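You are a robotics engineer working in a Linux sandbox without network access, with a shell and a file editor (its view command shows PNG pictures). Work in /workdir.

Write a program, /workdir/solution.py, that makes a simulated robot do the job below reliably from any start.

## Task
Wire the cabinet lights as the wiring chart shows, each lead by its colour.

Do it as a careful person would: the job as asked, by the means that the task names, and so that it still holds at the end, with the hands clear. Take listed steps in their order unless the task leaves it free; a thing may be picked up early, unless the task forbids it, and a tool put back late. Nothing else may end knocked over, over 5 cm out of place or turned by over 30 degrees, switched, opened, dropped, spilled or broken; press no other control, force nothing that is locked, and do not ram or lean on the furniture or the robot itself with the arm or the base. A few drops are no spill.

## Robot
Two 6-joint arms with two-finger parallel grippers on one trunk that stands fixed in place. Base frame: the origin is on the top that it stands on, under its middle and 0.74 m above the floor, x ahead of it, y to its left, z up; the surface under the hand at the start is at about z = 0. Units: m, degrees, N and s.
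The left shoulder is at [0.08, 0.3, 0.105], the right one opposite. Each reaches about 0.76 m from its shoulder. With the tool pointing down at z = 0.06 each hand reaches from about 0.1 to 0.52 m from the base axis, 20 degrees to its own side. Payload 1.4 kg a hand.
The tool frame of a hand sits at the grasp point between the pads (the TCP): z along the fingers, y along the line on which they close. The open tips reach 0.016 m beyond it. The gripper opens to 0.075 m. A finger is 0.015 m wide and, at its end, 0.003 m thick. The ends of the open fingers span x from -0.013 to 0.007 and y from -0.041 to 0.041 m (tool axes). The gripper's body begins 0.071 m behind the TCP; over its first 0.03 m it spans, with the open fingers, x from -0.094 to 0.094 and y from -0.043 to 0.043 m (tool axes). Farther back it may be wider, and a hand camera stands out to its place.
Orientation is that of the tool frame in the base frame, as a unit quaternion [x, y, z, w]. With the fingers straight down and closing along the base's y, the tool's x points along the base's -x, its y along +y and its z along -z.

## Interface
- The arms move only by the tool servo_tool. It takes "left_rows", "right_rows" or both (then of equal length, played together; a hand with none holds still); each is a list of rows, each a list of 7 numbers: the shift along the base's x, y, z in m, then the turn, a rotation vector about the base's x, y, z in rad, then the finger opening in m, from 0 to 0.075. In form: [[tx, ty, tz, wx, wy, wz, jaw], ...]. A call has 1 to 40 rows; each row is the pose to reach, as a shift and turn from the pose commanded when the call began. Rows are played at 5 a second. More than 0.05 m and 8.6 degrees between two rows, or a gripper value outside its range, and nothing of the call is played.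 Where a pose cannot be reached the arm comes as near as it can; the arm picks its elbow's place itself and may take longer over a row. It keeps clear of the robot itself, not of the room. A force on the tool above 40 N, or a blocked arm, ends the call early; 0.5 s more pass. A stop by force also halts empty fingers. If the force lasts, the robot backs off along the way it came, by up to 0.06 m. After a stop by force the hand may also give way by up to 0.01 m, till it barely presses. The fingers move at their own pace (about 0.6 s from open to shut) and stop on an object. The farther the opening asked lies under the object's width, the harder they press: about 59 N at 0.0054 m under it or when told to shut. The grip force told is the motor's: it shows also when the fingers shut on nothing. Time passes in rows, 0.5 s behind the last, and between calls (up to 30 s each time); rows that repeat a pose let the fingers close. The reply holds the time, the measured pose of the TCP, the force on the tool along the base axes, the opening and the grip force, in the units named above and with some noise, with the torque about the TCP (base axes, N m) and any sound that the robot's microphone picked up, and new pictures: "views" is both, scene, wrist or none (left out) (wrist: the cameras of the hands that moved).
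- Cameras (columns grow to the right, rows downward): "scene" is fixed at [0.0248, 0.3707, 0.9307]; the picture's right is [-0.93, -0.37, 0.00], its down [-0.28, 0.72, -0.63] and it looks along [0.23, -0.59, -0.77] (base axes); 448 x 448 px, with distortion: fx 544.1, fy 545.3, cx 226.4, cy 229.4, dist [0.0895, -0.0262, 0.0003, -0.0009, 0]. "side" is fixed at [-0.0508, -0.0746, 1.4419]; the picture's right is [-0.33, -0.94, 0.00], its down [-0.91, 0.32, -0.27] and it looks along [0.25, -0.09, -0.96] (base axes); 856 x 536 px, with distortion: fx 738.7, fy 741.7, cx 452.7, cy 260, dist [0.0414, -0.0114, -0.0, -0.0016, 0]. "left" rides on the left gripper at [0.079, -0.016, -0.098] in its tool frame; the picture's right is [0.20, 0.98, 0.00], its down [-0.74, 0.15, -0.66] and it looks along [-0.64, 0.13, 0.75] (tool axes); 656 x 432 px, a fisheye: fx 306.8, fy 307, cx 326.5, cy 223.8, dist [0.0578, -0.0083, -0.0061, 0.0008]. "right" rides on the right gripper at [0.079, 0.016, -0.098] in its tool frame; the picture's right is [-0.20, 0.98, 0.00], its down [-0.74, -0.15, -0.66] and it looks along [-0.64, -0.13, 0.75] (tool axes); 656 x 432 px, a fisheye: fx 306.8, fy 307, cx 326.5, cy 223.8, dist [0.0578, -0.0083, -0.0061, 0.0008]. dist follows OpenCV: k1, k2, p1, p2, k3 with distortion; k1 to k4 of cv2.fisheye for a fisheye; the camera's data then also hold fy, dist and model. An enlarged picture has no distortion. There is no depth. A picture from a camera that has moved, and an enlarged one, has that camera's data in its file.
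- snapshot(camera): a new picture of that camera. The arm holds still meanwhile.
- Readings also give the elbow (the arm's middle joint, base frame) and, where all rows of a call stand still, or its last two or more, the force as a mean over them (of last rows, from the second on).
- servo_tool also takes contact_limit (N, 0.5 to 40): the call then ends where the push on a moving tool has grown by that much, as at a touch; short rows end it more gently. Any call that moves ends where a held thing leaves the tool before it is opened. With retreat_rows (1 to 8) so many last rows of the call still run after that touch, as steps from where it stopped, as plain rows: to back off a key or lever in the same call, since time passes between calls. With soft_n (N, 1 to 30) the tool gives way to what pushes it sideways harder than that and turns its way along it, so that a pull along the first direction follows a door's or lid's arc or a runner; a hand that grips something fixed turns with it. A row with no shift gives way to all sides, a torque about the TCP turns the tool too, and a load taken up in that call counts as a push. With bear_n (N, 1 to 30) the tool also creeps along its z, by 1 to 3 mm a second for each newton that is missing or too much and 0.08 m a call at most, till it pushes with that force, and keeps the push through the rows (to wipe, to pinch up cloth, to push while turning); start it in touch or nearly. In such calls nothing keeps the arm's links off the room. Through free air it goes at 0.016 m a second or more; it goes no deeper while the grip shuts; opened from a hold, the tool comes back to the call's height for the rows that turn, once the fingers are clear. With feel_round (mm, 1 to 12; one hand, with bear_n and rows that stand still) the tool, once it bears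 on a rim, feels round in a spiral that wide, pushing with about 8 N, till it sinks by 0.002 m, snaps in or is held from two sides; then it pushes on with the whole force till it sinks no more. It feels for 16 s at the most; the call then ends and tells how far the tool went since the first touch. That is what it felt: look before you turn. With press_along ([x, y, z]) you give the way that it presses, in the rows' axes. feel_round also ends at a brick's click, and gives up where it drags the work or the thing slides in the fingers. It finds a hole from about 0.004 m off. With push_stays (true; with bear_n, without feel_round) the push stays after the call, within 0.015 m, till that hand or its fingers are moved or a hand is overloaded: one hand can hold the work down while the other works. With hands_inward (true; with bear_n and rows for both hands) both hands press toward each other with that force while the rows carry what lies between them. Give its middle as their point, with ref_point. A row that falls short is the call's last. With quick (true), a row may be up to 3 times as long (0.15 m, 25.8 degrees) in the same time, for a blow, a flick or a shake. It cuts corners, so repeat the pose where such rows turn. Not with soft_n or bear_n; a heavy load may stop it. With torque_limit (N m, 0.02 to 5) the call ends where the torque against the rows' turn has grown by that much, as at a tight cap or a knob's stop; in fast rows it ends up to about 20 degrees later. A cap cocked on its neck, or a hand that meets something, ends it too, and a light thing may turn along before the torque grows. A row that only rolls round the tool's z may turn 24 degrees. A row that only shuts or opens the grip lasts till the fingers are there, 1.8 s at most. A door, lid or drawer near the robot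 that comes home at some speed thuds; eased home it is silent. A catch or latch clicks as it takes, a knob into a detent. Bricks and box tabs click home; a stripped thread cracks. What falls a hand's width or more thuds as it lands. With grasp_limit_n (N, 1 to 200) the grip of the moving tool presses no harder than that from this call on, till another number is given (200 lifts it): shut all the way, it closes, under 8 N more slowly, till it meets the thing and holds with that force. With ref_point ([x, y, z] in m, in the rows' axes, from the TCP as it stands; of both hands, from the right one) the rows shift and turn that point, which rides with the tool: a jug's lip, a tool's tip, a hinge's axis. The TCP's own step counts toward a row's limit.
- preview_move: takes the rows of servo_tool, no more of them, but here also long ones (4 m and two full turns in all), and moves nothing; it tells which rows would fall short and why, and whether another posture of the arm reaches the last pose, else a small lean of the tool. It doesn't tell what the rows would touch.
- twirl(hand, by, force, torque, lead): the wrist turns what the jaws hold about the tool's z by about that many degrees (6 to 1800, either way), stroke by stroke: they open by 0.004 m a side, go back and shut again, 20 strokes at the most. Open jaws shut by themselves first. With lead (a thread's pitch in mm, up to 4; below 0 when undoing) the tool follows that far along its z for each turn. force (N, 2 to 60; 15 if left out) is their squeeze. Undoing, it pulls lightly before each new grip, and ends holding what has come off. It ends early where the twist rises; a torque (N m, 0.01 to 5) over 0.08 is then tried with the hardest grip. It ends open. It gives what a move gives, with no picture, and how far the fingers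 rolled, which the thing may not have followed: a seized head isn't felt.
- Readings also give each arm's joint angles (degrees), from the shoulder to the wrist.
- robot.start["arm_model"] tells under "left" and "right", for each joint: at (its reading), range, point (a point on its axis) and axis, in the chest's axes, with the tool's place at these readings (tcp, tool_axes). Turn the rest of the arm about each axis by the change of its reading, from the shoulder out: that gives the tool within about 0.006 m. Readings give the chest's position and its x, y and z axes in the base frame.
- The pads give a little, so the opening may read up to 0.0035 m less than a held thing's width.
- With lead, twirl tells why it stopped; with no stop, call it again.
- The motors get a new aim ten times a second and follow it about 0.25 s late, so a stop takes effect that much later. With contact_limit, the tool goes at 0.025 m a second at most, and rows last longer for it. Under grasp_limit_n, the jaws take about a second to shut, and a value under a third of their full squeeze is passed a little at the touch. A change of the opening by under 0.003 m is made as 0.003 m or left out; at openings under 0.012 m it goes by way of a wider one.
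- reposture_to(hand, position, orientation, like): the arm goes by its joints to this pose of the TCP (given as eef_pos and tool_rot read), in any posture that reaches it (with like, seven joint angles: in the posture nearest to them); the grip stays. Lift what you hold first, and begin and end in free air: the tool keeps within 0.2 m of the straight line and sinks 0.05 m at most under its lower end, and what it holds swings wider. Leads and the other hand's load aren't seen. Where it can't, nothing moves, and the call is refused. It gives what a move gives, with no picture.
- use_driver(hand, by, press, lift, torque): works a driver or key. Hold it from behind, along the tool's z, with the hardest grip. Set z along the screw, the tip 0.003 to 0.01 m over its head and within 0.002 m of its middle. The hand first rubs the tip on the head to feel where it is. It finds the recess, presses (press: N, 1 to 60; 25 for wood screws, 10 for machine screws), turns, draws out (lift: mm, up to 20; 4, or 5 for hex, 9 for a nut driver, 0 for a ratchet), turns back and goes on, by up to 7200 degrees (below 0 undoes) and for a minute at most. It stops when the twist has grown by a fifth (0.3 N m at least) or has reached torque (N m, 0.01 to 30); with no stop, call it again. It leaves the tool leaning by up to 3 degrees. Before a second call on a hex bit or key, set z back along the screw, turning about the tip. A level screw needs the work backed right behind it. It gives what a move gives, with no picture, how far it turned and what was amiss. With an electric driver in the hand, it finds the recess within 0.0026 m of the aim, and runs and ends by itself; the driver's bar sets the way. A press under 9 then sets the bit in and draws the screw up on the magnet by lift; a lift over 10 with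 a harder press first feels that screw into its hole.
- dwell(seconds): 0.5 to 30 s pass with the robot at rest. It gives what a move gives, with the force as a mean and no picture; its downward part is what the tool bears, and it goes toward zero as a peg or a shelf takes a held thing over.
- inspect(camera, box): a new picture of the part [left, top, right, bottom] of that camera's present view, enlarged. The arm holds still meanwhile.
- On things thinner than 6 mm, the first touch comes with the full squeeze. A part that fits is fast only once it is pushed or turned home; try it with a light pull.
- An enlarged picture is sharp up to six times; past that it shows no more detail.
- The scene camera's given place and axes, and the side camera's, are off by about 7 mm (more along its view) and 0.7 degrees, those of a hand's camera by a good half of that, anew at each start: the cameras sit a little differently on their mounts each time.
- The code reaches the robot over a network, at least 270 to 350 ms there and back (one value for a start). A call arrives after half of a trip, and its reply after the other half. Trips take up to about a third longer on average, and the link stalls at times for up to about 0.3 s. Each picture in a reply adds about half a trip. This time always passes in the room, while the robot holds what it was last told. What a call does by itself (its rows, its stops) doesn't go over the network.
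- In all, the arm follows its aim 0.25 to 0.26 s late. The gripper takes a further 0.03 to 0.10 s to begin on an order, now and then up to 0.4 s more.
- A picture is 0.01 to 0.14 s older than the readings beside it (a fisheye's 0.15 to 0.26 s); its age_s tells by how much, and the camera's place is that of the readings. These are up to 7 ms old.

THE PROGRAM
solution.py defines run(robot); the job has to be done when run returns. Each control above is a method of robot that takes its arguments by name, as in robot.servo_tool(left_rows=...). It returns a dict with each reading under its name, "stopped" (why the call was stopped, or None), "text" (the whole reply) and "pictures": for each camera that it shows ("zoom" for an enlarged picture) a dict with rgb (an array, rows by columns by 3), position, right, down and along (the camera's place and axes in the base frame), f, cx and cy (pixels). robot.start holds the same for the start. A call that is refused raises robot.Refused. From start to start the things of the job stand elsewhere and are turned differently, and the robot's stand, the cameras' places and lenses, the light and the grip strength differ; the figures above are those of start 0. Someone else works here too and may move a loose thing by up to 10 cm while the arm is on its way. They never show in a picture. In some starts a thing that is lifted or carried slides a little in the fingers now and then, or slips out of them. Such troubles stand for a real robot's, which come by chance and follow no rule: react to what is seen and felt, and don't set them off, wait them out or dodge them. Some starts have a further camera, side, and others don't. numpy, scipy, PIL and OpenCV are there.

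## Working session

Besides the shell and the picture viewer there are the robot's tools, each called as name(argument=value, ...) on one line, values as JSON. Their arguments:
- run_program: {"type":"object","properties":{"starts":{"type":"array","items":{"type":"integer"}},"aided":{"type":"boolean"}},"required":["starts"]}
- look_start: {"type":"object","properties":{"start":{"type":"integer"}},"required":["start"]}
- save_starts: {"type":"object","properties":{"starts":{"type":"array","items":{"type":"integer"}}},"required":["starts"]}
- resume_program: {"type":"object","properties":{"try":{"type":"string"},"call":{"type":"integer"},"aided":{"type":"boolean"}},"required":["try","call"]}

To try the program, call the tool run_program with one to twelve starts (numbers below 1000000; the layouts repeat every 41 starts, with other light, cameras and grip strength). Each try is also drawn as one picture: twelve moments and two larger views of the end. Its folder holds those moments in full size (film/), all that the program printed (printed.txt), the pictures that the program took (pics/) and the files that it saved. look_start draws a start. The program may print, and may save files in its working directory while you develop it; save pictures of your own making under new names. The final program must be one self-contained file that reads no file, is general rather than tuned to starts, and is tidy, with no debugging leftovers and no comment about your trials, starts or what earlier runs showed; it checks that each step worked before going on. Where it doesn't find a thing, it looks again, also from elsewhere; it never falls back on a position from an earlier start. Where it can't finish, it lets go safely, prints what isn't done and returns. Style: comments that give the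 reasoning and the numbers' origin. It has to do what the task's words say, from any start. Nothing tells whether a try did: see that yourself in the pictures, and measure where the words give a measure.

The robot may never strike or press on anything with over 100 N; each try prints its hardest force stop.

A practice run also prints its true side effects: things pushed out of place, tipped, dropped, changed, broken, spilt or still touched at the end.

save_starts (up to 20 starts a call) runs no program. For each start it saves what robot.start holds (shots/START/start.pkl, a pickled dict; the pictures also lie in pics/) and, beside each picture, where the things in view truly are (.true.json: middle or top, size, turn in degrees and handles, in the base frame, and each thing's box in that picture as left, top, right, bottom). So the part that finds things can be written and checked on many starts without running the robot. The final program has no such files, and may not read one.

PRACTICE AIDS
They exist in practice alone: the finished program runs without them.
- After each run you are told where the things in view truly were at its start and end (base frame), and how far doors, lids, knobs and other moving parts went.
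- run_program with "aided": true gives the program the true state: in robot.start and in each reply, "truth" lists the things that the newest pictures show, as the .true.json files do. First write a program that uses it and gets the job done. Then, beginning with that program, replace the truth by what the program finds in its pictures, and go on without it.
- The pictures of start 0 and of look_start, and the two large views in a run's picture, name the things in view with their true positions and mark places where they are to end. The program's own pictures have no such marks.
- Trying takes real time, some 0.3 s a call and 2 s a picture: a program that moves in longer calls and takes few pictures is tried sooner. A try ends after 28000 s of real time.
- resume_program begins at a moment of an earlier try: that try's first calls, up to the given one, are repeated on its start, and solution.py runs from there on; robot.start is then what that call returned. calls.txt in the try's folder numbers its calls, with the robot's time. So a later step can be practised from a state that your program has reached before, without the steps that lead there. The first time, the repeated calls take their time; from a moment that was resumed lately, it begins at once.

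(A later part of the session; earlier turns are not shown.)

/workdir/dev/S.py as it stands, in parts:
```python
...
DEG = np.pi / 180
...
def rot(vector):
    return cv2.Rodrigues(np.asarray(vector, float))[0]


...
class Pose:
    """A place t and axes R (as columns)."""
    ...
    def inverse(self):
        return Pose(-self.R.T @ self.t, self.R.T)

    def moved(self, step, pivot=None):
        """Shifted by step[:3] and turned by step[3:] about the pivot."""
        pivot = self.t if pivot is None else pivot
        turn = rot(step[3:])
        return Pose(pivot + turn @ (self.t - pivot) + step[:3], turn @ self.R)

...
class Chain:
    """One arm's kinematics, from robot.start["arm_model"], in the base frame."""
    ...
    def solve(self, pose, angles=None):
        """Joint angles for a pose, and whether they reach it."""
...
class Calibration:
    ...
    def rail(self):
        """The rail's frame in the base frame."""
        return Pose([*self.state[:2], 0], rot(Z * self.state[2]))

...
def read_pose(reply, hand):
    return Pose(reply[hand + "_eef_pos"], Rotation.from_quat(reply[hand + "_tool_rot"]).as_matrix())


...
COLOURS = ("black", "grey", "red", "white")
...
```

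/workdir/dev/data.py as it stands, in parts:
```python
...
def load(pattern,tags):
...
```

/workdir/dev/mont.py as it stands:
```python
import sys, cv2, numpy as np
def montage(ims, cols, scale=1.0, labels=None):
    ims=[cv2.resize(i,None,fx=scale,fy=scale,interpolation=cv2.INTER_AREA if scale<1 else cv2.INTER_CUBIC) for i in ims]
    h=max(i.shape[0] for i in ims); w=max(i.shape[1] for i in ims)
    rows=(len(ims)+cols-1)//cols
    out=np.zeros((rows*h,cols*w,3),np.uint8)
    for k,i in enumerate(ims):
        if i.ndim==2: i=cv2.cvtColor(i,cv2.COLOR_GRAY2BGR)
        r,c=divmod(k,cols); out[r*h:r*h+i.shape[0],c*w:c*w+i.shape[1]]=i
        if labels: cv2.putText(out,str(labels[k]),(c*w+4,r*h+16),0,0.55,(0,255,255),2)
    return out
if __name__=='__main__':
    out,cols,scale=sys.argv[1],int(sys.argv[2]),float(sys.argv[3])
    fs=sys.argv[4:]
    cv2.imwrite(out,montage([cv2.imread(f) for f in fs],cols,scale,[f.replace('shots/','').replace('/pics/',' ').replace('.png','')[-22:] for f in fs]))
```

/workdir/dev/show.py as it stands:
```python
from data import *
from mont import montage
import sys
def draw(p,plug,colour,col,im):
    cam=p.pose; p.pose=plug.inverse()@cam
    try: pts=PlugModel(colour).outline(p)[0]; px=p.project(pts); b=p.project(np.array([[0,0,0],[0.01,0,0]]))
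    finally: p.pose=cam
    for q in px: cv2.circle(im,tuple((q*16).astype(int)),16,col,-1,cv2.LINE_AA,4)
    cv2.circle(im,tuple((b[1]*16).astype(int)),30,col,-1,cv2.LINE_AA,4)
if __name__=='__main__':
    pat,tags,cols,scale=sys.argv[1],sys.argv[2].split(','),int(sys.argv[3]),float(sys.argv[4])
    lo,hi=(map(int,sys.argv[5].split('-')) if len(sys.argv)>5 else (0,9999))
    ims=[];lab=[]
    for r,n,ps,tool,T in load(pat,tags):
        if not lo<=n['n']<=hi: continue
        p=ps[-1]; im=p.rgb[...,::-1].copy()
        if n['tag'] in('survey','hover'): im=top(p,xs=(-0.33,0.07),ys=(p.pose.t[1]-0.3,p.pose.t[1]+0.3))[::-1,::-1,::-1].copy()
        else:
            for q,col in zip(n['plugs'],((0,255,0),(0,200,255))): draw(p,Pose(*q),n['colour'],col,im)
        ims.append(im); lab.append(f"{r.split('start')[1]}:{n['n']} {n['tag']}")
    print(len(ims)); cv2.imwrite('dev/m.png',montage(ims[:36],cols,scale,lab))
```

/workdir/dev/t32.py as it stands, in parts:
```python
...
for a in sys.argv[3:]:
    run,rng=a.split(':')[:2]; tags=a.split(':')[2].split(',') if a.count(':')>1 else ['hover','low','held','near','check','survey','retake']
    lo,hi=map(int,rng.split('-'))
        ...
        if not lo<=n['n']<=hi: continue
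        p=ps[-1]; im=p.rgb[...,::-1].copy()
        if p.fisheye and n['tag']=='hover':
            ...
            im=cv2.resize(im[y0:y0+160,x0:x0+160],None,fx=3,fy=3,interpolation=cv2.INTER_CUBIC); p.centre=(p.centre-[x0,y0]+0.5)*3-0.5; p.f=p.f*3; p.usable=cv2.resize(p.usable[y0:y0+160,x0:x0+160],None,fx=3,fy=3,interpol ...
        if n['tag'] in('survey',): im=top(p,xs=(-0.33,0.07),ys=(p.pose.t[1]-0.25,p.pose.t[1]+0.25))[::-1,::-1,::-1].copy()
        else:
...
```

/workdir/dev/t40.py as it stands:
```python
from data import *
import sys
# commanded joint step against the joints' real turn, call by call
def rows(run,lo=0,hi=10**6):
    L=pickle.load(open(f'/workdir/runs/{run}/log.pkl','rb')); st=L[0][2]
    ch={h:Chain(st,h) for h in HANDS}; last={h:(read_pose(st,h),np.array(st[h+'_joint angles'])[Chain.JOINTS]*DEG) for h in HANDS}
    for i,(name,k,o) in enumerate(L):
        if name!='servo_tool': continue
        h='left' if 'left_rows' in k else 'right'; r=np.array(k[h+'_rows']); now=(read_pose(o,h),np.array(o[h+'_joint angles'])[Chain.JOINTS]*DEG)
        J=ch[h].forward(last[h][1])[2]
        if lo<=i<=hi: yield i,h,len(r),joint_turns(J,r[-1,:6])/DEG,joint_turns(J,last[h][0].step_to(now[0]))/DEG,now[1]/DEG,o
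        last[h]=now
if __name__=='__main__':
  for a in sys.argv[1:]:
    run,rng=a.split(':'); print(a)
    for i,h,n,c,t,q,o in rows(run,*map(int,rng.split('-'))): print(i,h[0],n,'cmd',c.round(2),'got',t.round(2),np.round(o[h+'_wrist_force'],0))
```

```bash
cd /workdir && f(){ awk -v lo=$2 -v hi=$3 '{n=($1=="glide"&&$2=="end")?$3:$2} n>=lo&&n<=hi&&($1=="held"||$1=="push"||$1=="load"||$1=="relax"||$1=="text"||$1=="check"||$1=="glide")' runs/021_start$1/out.txt | sed -E 's/ +/ /g; s/\(\(0, 0\),\)//; s/\(\)//' | cut -c1-110; }; f 0 381 446; echo; f 0 268 282 | grep -v glide; echo; f 12 378 386;  f 12 452 466| grep -v glide; for s in 0 1 5 7 12 14 16 25; do echo $s snaps $(grep -c "snap" runs/021_start$s/out.txt) pops $(grep -o "pop" runs/021_start$s/out.txt | wc -l); done
```

```text
 relax 381 False [ 9.4 -1.2 1.4] T(-15 -13 0.5; -89 91)
 held 383 0.77 [-0.1 0.1 -0.3] [-0.1 0. 0.1] [0. 0.8 0.2]
 glide 386 [ 4.4 0.5 -2.6]
 glide 387 [ 1.1 -0.2 -0.7]
 glide 388 [0.8 0.1 0.4]
 push 389 5  [5. 0.3 0.3] [ 0.1 -1. 0.2] T(-22 -13 1.5; -90 89)
 push 390 11  [8.7 0.6 0.5] [ 0.1 -0.7 0.3] T(-19 -13 1.5; -90 88)
 load 391 [6.8 0.2 0.2] [-1.6 -0.3 -0.5]
 push 392 16  [11. 0.4 0.1] [ 0.1 -0.4 0. ] T(-18 -13 1.5; -91 88)
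 text 393 heard: snap
 push 393 20  [14.3 0.6 0.3] [ 0.1 -0.3 0.1] T(-15 -13 1.5; -91 87)
 relax 394 True [10.8 -0.8 -0. ] T(-15 -13 1.5; -90 88)
 check 400 LONG BAR IN 0.94 [-0.9 0.3 1.1] [ 0. 3.2 -0.5] T(-15 -13 1.5; -90 88)
 check 406 SPOT IN 0.71 [-2.4 -0.4 0.2] [0. 0.1 3.3] T(-6 -14 0.5; -87 91)
 check 406 DRIVER A 0.76 [-2.7 -0.3 0.4] [-0. 2.4 5.5] T(-9 -14 0.5; -83 90)
 glide 408 [ 0.8 -1.5 -7.9]
 glide 409 [-3. 2. -3.5]
 glide 410 [ 1.4 -0.3 1.1]
 glide end 411 [-0.7 0.4 0.4]
 push 413 8  [10.5 3. 0.1] [ 0.9 -0.3 0.4] T(-9 -12 0.5; -90 91)
 push 414 16  [16.2 5. -0. ] [ 1.3 -1. 0.4] T(-6 -13 0.5; -90 91)
 push 415 20  [18.1 7.1 -0. ] [ 2.2 -0.3 0.6] T(-6 -13 0.5; -90 90)
 push 416 23  [19.4 8.1 -0.4] [ 2.2 -0.5 0.3] T(-6 -13 0.5; -91 91)
 push 417 22 ((0, -1.5),) [19.3 7.8 -1.6] [ 2.4 -0.2 0.2] T(-6 -13 0.5; -91 91)
 push 418 22 ((0, 1.5),) [19.5 7.7 -0.4] [ 2.6 -0. 0.2] T(-6 -13 0.5; -91 91)
 push 419 22 ((0, -3),) [19.3 8.2 -2.6] [ 2.4 -0.3 0.3] T(-6 -13 -0.5; -91 93)
 push 420 24 ((0, -1),) [20.1 8.4 -2.1] [ 2.6 -0. 0.2] T(-6 -13 -0.5; -91 93)
 push 421 22 ((0, 3),) [19.7 7.7 -0.8] [2.4 0.2 0.3] T(-6 -13 -0.5; -91 93)
 relax 422 False [10.7 0.6 -0.9] T(-7 -12 -0.5; -90 94)
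 check 429 SPOT IN 0.69 [-2.3 -0.1 0.2] [-0. 0.4 3.1] T(-7 -14 0.5; -87 91)
 check 429 DRIVER A 0.53 [ 0.1 0.8 -0.1] [ 0. -0.5 -1.7] T(-7 -12 -0.5; -90 94)
 check 435 DRIVER B 0.77 [ 1.1 1. -0.2] [ 0. -1.3 -3.3] T(-9 -11 0.5; -93 91)
 check 435 DIMMER IN 0.69 [ 1.4 0.1 -0.3] [ 0. -1.4 2.5] T(-10 -13 0.5; -88 91)
 check 440 DIMMER OUT 0.91 [ 0.4 -0. 1. ] [0. 2.3 0.1] T(-11 -12 0.5; -90 90)
 check 440 LONG BAR IN 0.98 [-0.9 0.4 1. ] [ 0. 3.1 -0.8] T(-15 -12 1.5; -90 88)
 check 445 LONG BAR LINK 0.93 [ 1.6 0.2 -0.5] [-0. -0.9 -0.1] T(-16 -13 0.5; -90 89)
 check 445 SHORT BAR IN 0.94 [ 1.4 -0.2 -0.5] [-0. -1. 1.2] T(-20 -13 0.5; -89 89)

 push 271 5  [ 5.4 1.8 -0.1] [ 0.1 -0.8 0.4] T(-27 -13 0.5; -89 89)
 push 272 11  [10.7 3.1 0.2] [ 0.3 -0.6 0.5] T(-24 -13 0.5; -89 89)
 load 273 [6.8 0.6 0.4] [-3.5 -2.5 -0. ]
 text 274 heard: snap
 push 274 16  [17.1 3.9 -0.4] [ 0.5 -0.9 0.3] T(-19 -13 0.5; -89 89)
 relax 275 True [12. 1.2 -0.7] T(-19 -13 0.5; -89 89)
 check 281 SHORT BAR IN 0.93 [ 1.5 -0. -0.5] [ 0. -0.5 0.9] T(-20 -13 0.5; -89 89)

 held 378 0.67 [-0.3 0.3 1.4] [-0.3 0.5 0.3] [-0. -2.8 -0.6]
 glide 381 [ 2.9 0.3 -2.3]
 glide 382 [ 2.3 1.1 -0.7]
 glide 383 [ 2.3 1.2 -0.5]
 glide 384 [ 0.5 -1.3 1.3]
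 glide 385 [ 0.6 0.8 -0.8]
 glide end 386 [-0.4 -0.1 -0.4]
 push 455 5  [ 5.5 -1. 0.9] [-0.1 -0.9 -0.2] T(-23 4 0.5; -91 89)
 push 456 11  [ 9.8 -2. 1. ] [-0.3 -1. -0.4] T(-21 4 0.5; -90 89)
 load 457 [6.6 0.2 0.4] [-2.9 2.3 -0.5]
 text 458 heard: snap
 push 458 16  [16.5 -2.8 1.1] [-0.6 -1.4 -0.2] T(-15 4 0.5; -90 89)
 relax 459 True [11.5 0.3 0.1] T(-15 4 0.5; -90 89)
 check 465 LONG BAR IN 0.82 [ 0.6 -0. 0.4] [-0. 1. -0.4] T(-16 4 0.5; -90 89)
0 snaps 8 pops 0
1 snaps 8 pops 0
5 snaps 8 pops 0
7 snaps 10 pops 2
12 snaps 8 pops 0
14 snaps 9 pops 1
16 snaps 8 pops 0
25 snaps 8 pops 0
```

```bash
cd /workdir && sed -i "s/'survey','retake'\]/'survey','pinch']/; s/if n\['tag'\] in('survey',)/if n['tag'] in('survey','pinch') or (n['tag']=='check' and 'wide' in sys.argv[0:1]+tags)/; s/        p=ps\[-1\]; im=/        p=ps[0 if 'wide' in tags else -1]; im=/" dev/t32.py && python dev/t32.py 5 300 021_start0:1-216:survey,check,wide 021_start0:400-440:check,wide
```

```text
19
```

View /workdir/dev/m.png

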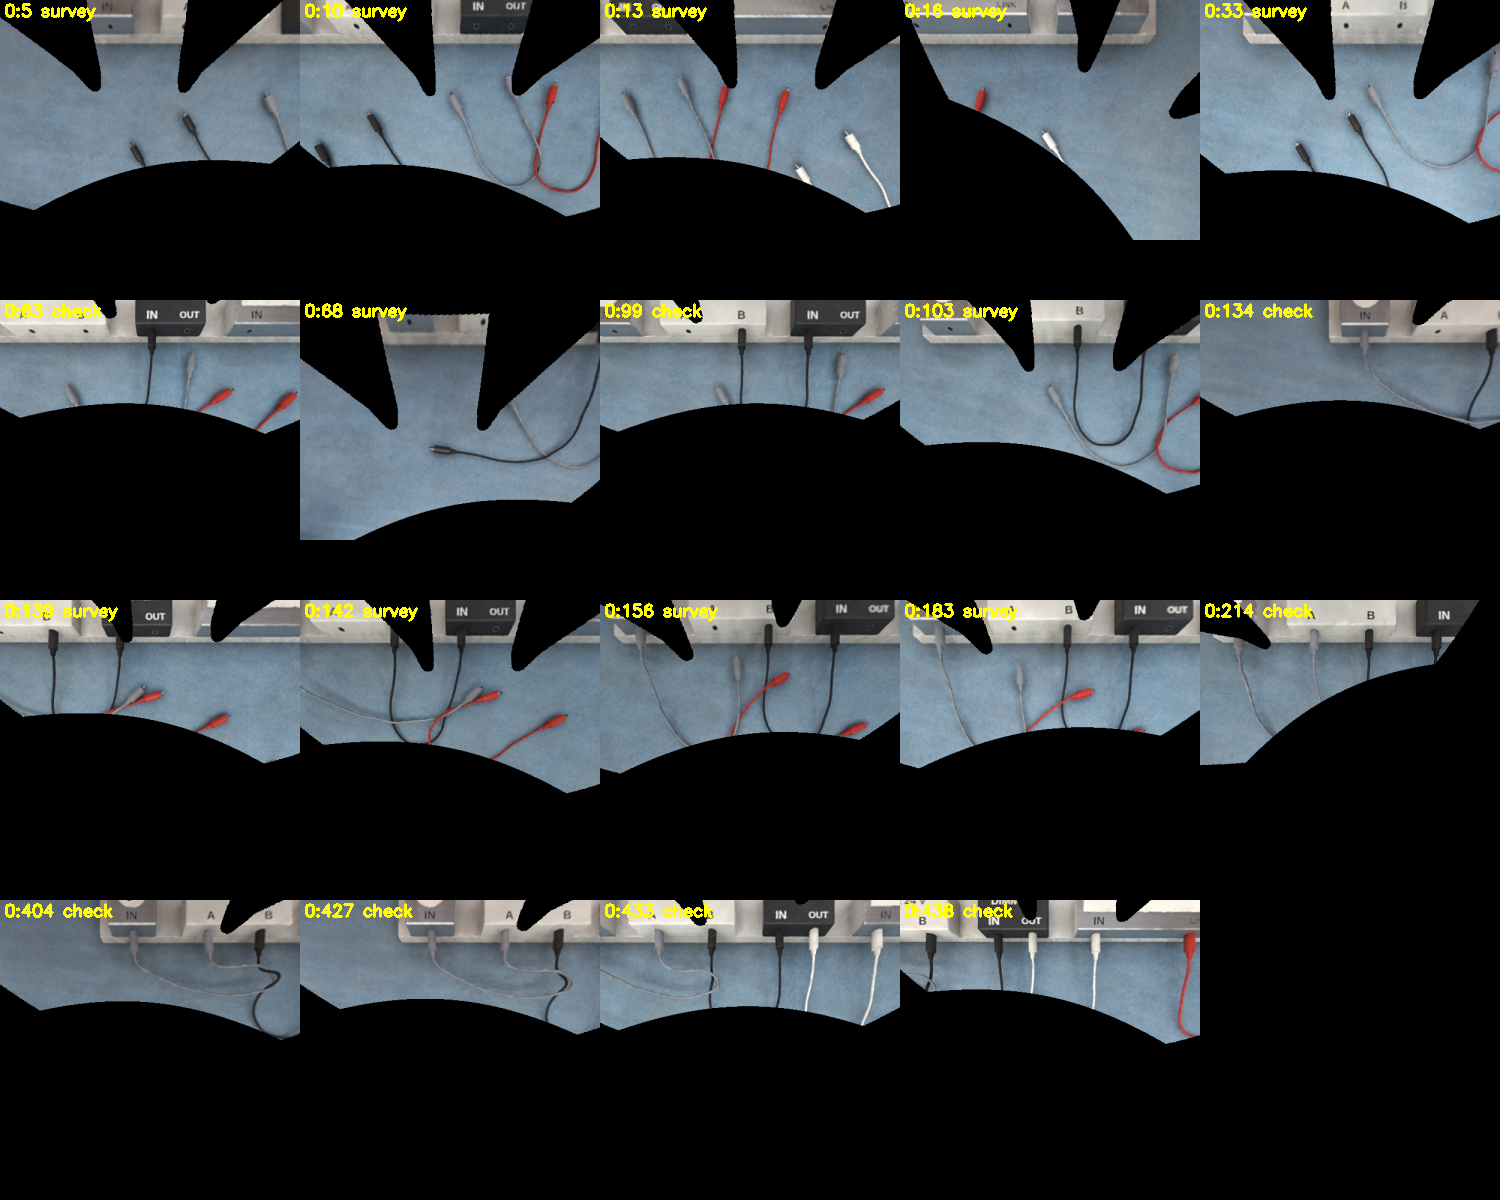

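```bash
cd /workdir && python dev/t32.py 6 250 021_start7:85-150:survey,pinch 021_start7:380-480:survey,pinch 021_start14:170-215:survey,pinch; awk '/^aside 472/{p=1} p&&n++<12' runs/021_start7/out.txt | cut -c1-330; awk '/^aside 384/{p=1} p&&n++<16' runs/021_start7/out.txt | cut -c1-150
```

```text
15
aside 472 black None [-51.  247.3] hold 6 0.028 right -0.0 to 0 [-37.  204.4] -0.0 True
  pinch 474 1.0 [1.]
  glide 475 [ 1.3 -0.3 -5.6]
  glide 476 [ 0.   1.3 -1.8]
  glide 477 [ 0.7 -0.6 -0.4]
  text 478 stopped in row 1 (right hand): the force on the tool passed its limit at 69 N (the readings are from after the stop); the commanded pose is now the measured one
SETBACK 478 Setback: the right arm was stopped: stopped in row 1 (right hand): the force on the tool passed its limit at 69 N (the readings are from after the stop); the commanded pose is now the measured one.
plugs 483 black [(0.99, -35.0, 245.0, 15)]
aside 487 grey black [-78.9  53.2] hold 2 0.028 right 180.0 to 4 [-38.2 287.7] -25.0 True
  pinch 489 0.89 [1.]
  glide 490 [ 0.8  1.4 -3.9]
  glide 491 [-1.6  0.1 -1.5]
aside 384 grey None [-112.    58.3] hold 20 0.028 left -0.0 to 0 [-37.  238.3] -0.0 False
  pinch 386 0.93 [1.]
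  glide 387 [ 0.1 -1.3 -4.7]
  glide 388 [-0.7  1.4 -3.3]
  glide 389 [ 0.7  1.2 -1.4]
  glide end 390 [-0.8  0.2 -0.4]
  shut 0.0015
  missed 392 [-4.8  6.8  2. ] [2.3 1.5 0.3] 13.57976435730753
SETBACK 393 Setback: the left arm did not get there.
  missed 395 [-4.3  4.4  9.2] [1.7 0.7 0.6] 5.47905101272109
  text 397 heard: pop, pop
  missed 397 [ 9.3 -8.5 -0.5] [-1.4 -1.8 -0.5] 4.27668095606862
plugs 401 grey [(0.74, -51.0, 176.0, -39)]
  clutter [0.1, 0.11]
aside 405 grey None [-50.9 175.8] hold 4 0.028 right 180.0 to 3 [-38.2 270.3] -25.0 True
  UNSEEN 407 right 0.47 14.8
```

View /workdir/dev/m.png

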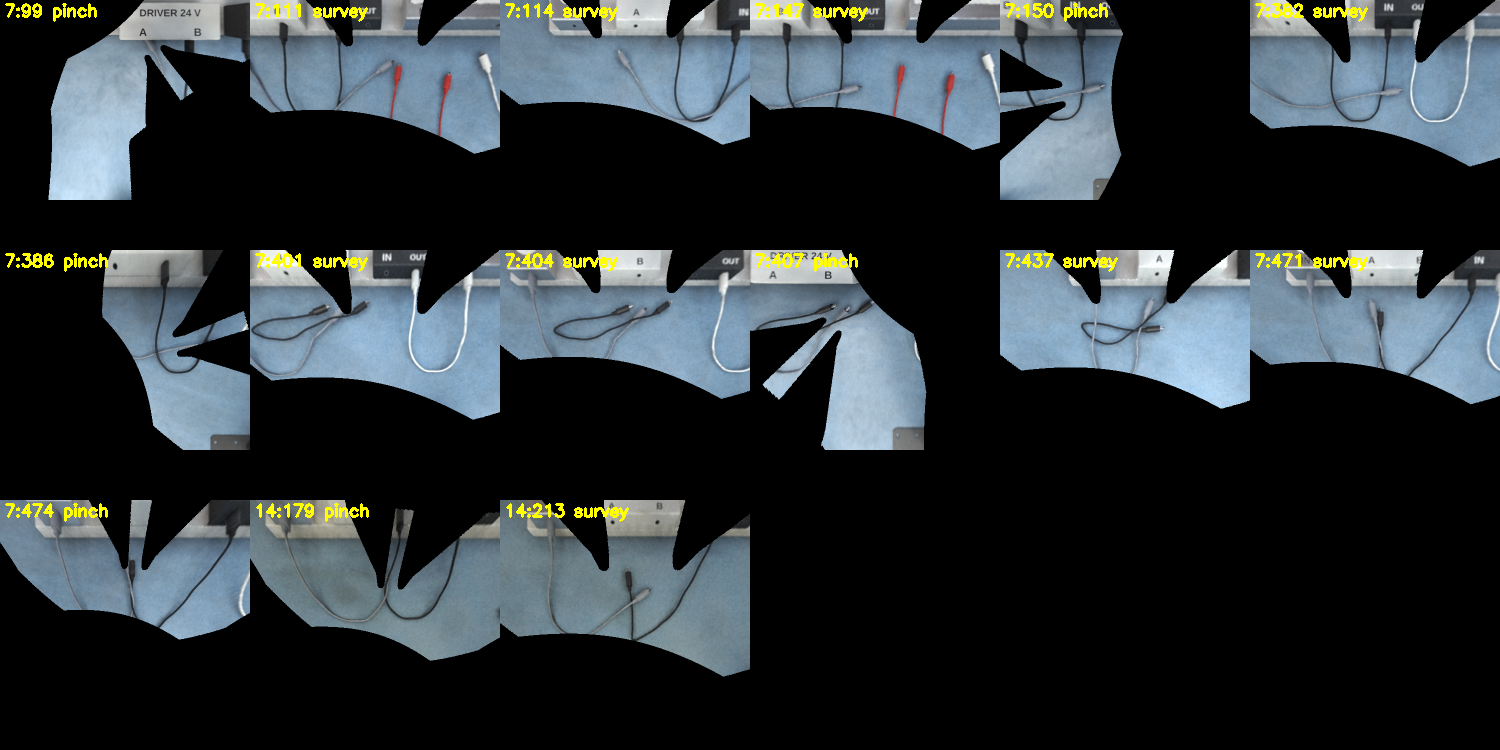

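```bash
cd /workdir && python dev/t32.py 6 250 021_start5:140-212:survey,pinch 021_start5:550-558:survey 021_start25:140-186:survey,pinch; cd dev; python - <<'E'
from t40 import *
for run,lo,hi in (('021_start7',529,535),('021_start5',212,218)):
    L=pickle.load(open(f'/workdir/runs/{run}/log.pkl','rb'))
    for i in range(lo,hi+1):
        n,k,o=L[i]
        if n=='servo_tool':
            h='left' if 'left_rows' in k else 'right'; r=np.array(k[h+'_rows']); print(i,len(r),r[-1].round(2),o[h+'_joint angles'],[l[:200] for l in o['text'].split('\n') if not l.startswith(('time','left','right','chest','stops so'))])
        else: print(i,n)
print(L[0][2]['arm_model']['left']['range'])
E
```

```text
22
529 7 [ 0.01 -0.    0.04  0.01  0.35  0.03  0.08] [29.9, 27.8, 0.0, 67.3, 81.0, 87.6, 32.6] []
530 snapshot
531 inspect
532 preview_move
533 32 [-0.    0.07 -0.04 -0.28 -0.07  2.47  0.03] [35.5, 36.8, 0.0, 56.1, 86.0, 87.5, 2.3] []
534 10 [-0.    0.01 -0.04  0.   -0.03  0.35  0.03] [39.2, 36.1, 0.0, 67.2, 77.2, 88.3, -14.6] []
535 28 [-0.    0.05 -0.03 -0.17 -0.17  1.83  0.03] [52.9, 23.8, 0.0, 94.5, 55.3, 98.2, -106.8] []
212 preview_move
213 14 [-0.13  0.15 -0.03  0.02  0.03  0.87  0.08] [-70.1, 37.7, 0.0, 54.9, 82.4, 90.2, -1.1] []
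214 snapshot
215 preview_move
216 29 [ 0.01  0.01 -0.07 -0.32 -0.07  1.74  0.03] [-72.2, 42.6, 0.0, 49.9, 87.4, 91.4, 26.5] []
217 20 [ 0.01  0.01 -0.06 -0.2  -0.08  1.23  0.03] [-79.3, 39.7, 0.0, 71.1, 76.1, 80.3, 89.8] []
218 snapshot
[[-148.0, 173.0], [-88.0, 118.0], [0.0, 0.0], [2.0, 175.0], [-88.0, 88.0], [2.0, 178.0], [-118.0, 118.0]]
```

View /workdir/dev/m.png

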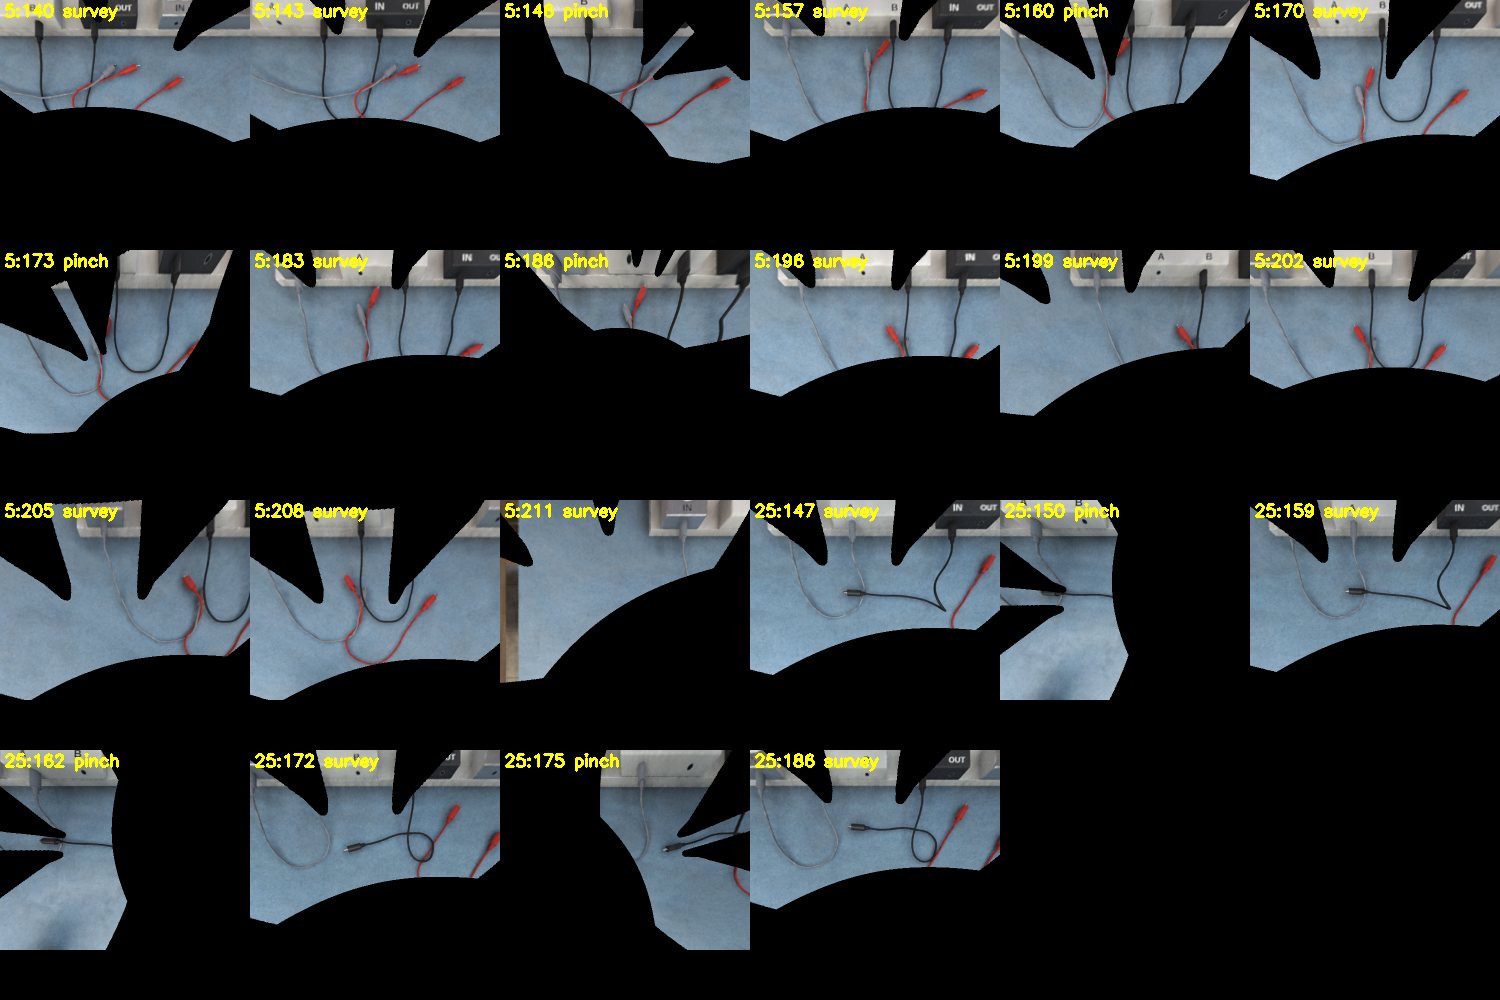

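```bash
cd /workdir/dev; python - <<'E'
from t40 import *
for run,lo,hi in (('021_start7',532,535),('021_start5',215,216)):
    L=pickle.load(open(f'/workdir/runs/{run}/log.pkl','rb'))
    print(L[lo-3][2].get('time'),L[lo-2][2].get('time'))
    for i in range(lo,hi+1):
        n,k,o=L[i]
        print(i,n,o.get('time'),{a:b for a,b in o.items() if a not in('text','truth','pictures','time','real') and not a.startswith(('left','right','chest'))}, o['text'][:100] if n!='servo_tool' else '')
L=pickle.load(open(f'/workdir/runs/021_start7/log.pkl','rb')); print(L[533][2]['text'])
ch=Chain(L[0][2],'right'); o=L[529][2]; p=read_pose(o,'right'); q=np.array(o['right_joint angles'])[Chain.JOINTS]*DEG
for r in np.array(L[533][1]['right_rows'])[::3]:
    q,ok=ch.solve(p.moved(r[:6]),q); print(r[:6].round(2),(q/DEG).round(0),ok)
E
```

```text
924.0 None
532 preview_move None {'stopped': None, 'every row is in reach': ''} every row is in reach
533 servo_tool 930.0 {'stopped': None, 'stops so far': '1, the hardest at 69 N'} 
534 servo_tool 932.9 {'stopped': None, 'stops so far': '1, the hardest at 69 N'} 
535 servo_tool 939.3 {'stopped': None, 'stops so far': '1, the hardest at 69 N'} 
None 358.1
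215 preview_move None {'stopped': None, 'every row is in reach': ''} every row is in reach
216 servo_tool 366.9 {'stopped': None} 
time: 930.0
left_eef_pos: [0.3028, 0.348, 0.1732]
left_tool_rot: [-0.073, 0.996, 0.015, 0.047]
left_wrist_force: [0.7, 0.0, 0.3]
left_wrist_torque: [0.0, 0.0, 0.0]
left_grip_width: 0.0243
left_grasp_force: 0.1
left_joint angles: [-10.1, 0.0, 0.0, 92.9, 81.5, 91.2, -1.8]
left_elbow: [0.0799, 0.3039, 0.369]
right_eef_pos: [0.3693, -0.068, 0.1231]
right_tool_rot: [-0.287, 0.958, 0.023, 0.002]
right_wrist_force: [-2.7, -3.0, -2.0]
right_wrist_torque: [0.11, -0.13, 0.01]
right_grip_width: 0.0283
right_grasp_force: 0.1
right_joint angles: [35.5, 36.8, 0.0, 56.1, 86.0, 87.5, 2.3]
right_elbow: [0.205, -0.1958, 0.317]
right hand out of reach, approached as far as the arm can: row 11 (row 11: joint 4 at its end (1 is at the shoulder); short by 0.003 m and 5.0 degrees)
right joints allow a turn about the tool's z of: [120.0, -120.0]
chest position: [0.0001, -0.0001, 0.1051]
chest axes: [[1.0, 0.0, 0.0], [0.0, 1.0, 0.0], [0.0, 0.0, 1.0]]
stops so far: 1, the hardest at 69 N
[-0.    0.   -0.   -0.    0.    0.06] [30. 29. 66. 82. 87. 30.] True
[-0.    0.01 -0.   -0.01  0.02  0.23] [32. 32. 62. 84. 87. 21.] True
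[-0.    0.01 -0.01 -0.03  0.03  0.42] [33. 35. 59. 86. 87. 12.] True
[-0.    0.02 -0.01 -0.04  0.04  0.63] [36. 38. 55. 88. 88.  2.] False
[-0.    0.02 -0.01 -0.07  0.04  0.87] [38. 40. 51. 88. 89. -9.] False
[-0.    0.03 -0.02 -0.1   0.04  1.14] [ 41.  42.  50.  88.  90. -21.] False
[-0.    0.04 -0.02 -0.13  0.04  1.41] [ 44.  41.  52.  88.  92. -34.] False
[-0.    0.05 -0.03 -0.17  0.02  1.69] [ 47.  39.  57.  87.  94. -47.] True
[-0.    0.05 -0.03 -0.2   0.    1.95] [ 49.  36.  63.  82.  96. -60.] True
[-0.    0.06 -0.04 -0.24 -0.03  2.19] [ 51.  33.  70.  77.  97. -72.] True
[-0.    0.07 -0.04 -0.27 -0.06  2.4 ] [ 52.  29.  76.  73.  98. -84.] True
```

```bash
cd /workdir && cp -r parts dev/parts_021 && cat dev/sub.py && cat dev/cache_views.py && cd dev && python - <<'E'
from data import *
import json
R=pickle.load(open('rails.pkl','rb')); print(type(R), list(R.items())[:2] if isinstance(R,dict) else R[:2])
pts=[]
for s in range(41):
    T={}
    for f in glob.glob(f'/workdir/shots/{s}/pics/*.true.json')+glob.glob(f'/workdir/shots/{s}/*.true.json'):
        d=json.load(open(f)); 
        for t in (d if isinstance(d,list) else d.get('things',[])):
            if 'plug' in t['name']: T[tuple(t['centre'])]=t['name']
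    r=np.array(R[s]).ravel()[:3]; rail=Pose([*r[:2],0],rot(Z*r[2])).inverse()
    pts+=[(s,n.split()[0],*mm_) for c,n in T.items() for mm_ in [np.round(rail(c)[:2]*1000)]]
for c in COLOURS:
    a=np.array([p[2:] for p in pts if p[1]==c]); print(c,len(a),a.min(0),np.median(a,0),a.max(0))
print([p for p in pts if p[0]==9])
E
```

```text
def sub(path,pairs):
    s=open(path).read()
    for a,b in pairs:
        if isinstance(a,tuple):
            i=s.index(a[0]); j=s.index(a[1],i) if a[1] else len(s); s=s[:i]+b+s[j:]
        else:
            assert s.count(a)==1,(path,a,s.count(a)); s=s.replace(a,b)
    open(path,'w').write(s)
# flat views of all surveys, cached small
from data import *
import sys,os
for pat in sys.argv[1:]:
  for rd in sorted(glob.glob('/workdir/runs/'+pat)):
    r=rd.split('/')[-1]; out=[]
    if os.path.exists(f'/workdir/dev/cache/{r}.pkl'): continue
    L=None
    for _,n,ps,tool,T in load(r,['survey','check','hover']):
        p=ps[0]
        out.append(dict(run=r,n=n['n'],tag=n['tag'],rgb=p.rgb,usable=p.usable,f=p.f,centre=p.centre,dist=p.dist,pose=n['cam'],done=n['done'],colour=n['colour'],plugs=n['plugs'],T=[(c,P.t,P.R) for c,P in T]))
    pickle.dump(out,open(f'/workdir/dev/cache/{r}.pkl','wb')); print(r,len(out))
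<class 'list'> [(array([ 0.44, -0.28,  0.02]), True), (array([ 0.45,  0.02, -0.  ]), True)]Traceback (most recent call last):
  File "<stdin>", line 11, in <module>
ValueError: setting an array element with a sequence. The requested array has an inhomogeneous shape after 1 dimensions. The detected shape was (2,) + inhomogeneous part.
```

```bash
cd /workdir/dev && python cache_views.py '021_*' >/dev/null; cat > t45.py <<'E'
from data import *
import json
R=pickle.load(open('rails.pkl','rb'))
pts=[]
for s in range(41):
    T={}
    for f in glob.glob(f'/workdir/shots/{s}/pics/*.true.json')+glob.glob(f'/workdir/shots/{s}/*.true.json'):
        d=json.load(open(f)); 
        for t in (d if isinstance(d,list) else d.get('things',[])):
            if 'plug' in t['name']: T[tuple(t['centre'])]=t['name']
    r=R[s][0]; rail=Pose([*r[:2],0],rot(Z*r[2])).inverse()
    pts+=[(s,n.split()[0],*mm_) for c,n in T.items() for mm_ in [np.round(rail(c)[:2]*1000).astype(int).tolist()]]
for c in COLOURS:
    a=np.array([p[2:] for p in pts if p[1]==c]); print(c,len(a),a.min(0),np.median(a,0),a.max(0))
print([p for p in pts if p[0]==9], R[9])
print([(s,R[s][0].round(2).tolist()) for s in range(41) if abs(R[s][0][2])>0.05 or abs(R[s][0][0]-0.44)>0.02])
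E
python t45.py
```

```text
black 82 [-194  119] [-98.5 273. ] [-17 392]
grey 82 [-129  -70] [-76.   94.5] [-16 219]
red 82 [-196 -260] [-89.  -71.5] [-9 69]
white 82 [-222 -438] [ -91.5 -270. ] [  -5 -120]
[(9, 'grey', -75, 168), (9, 'grey', -88, 70), (9, 'black', -39, 233), (9, 'black', -45, 134), (9, 'white', -164, -207), (9, 'white', -136, -303), (9, 'red', -133, -49), (9, 'red', -147, -148)] (array([0.41, 0.01, 0.81]), True)
[(7, [0.38, -0.27, -0.01]), (9, [0.41, 0.01, 0.81]), (34, [0.37, -0.16, -0.06]), (40, [0.39, -0.23, -0.01])]
```

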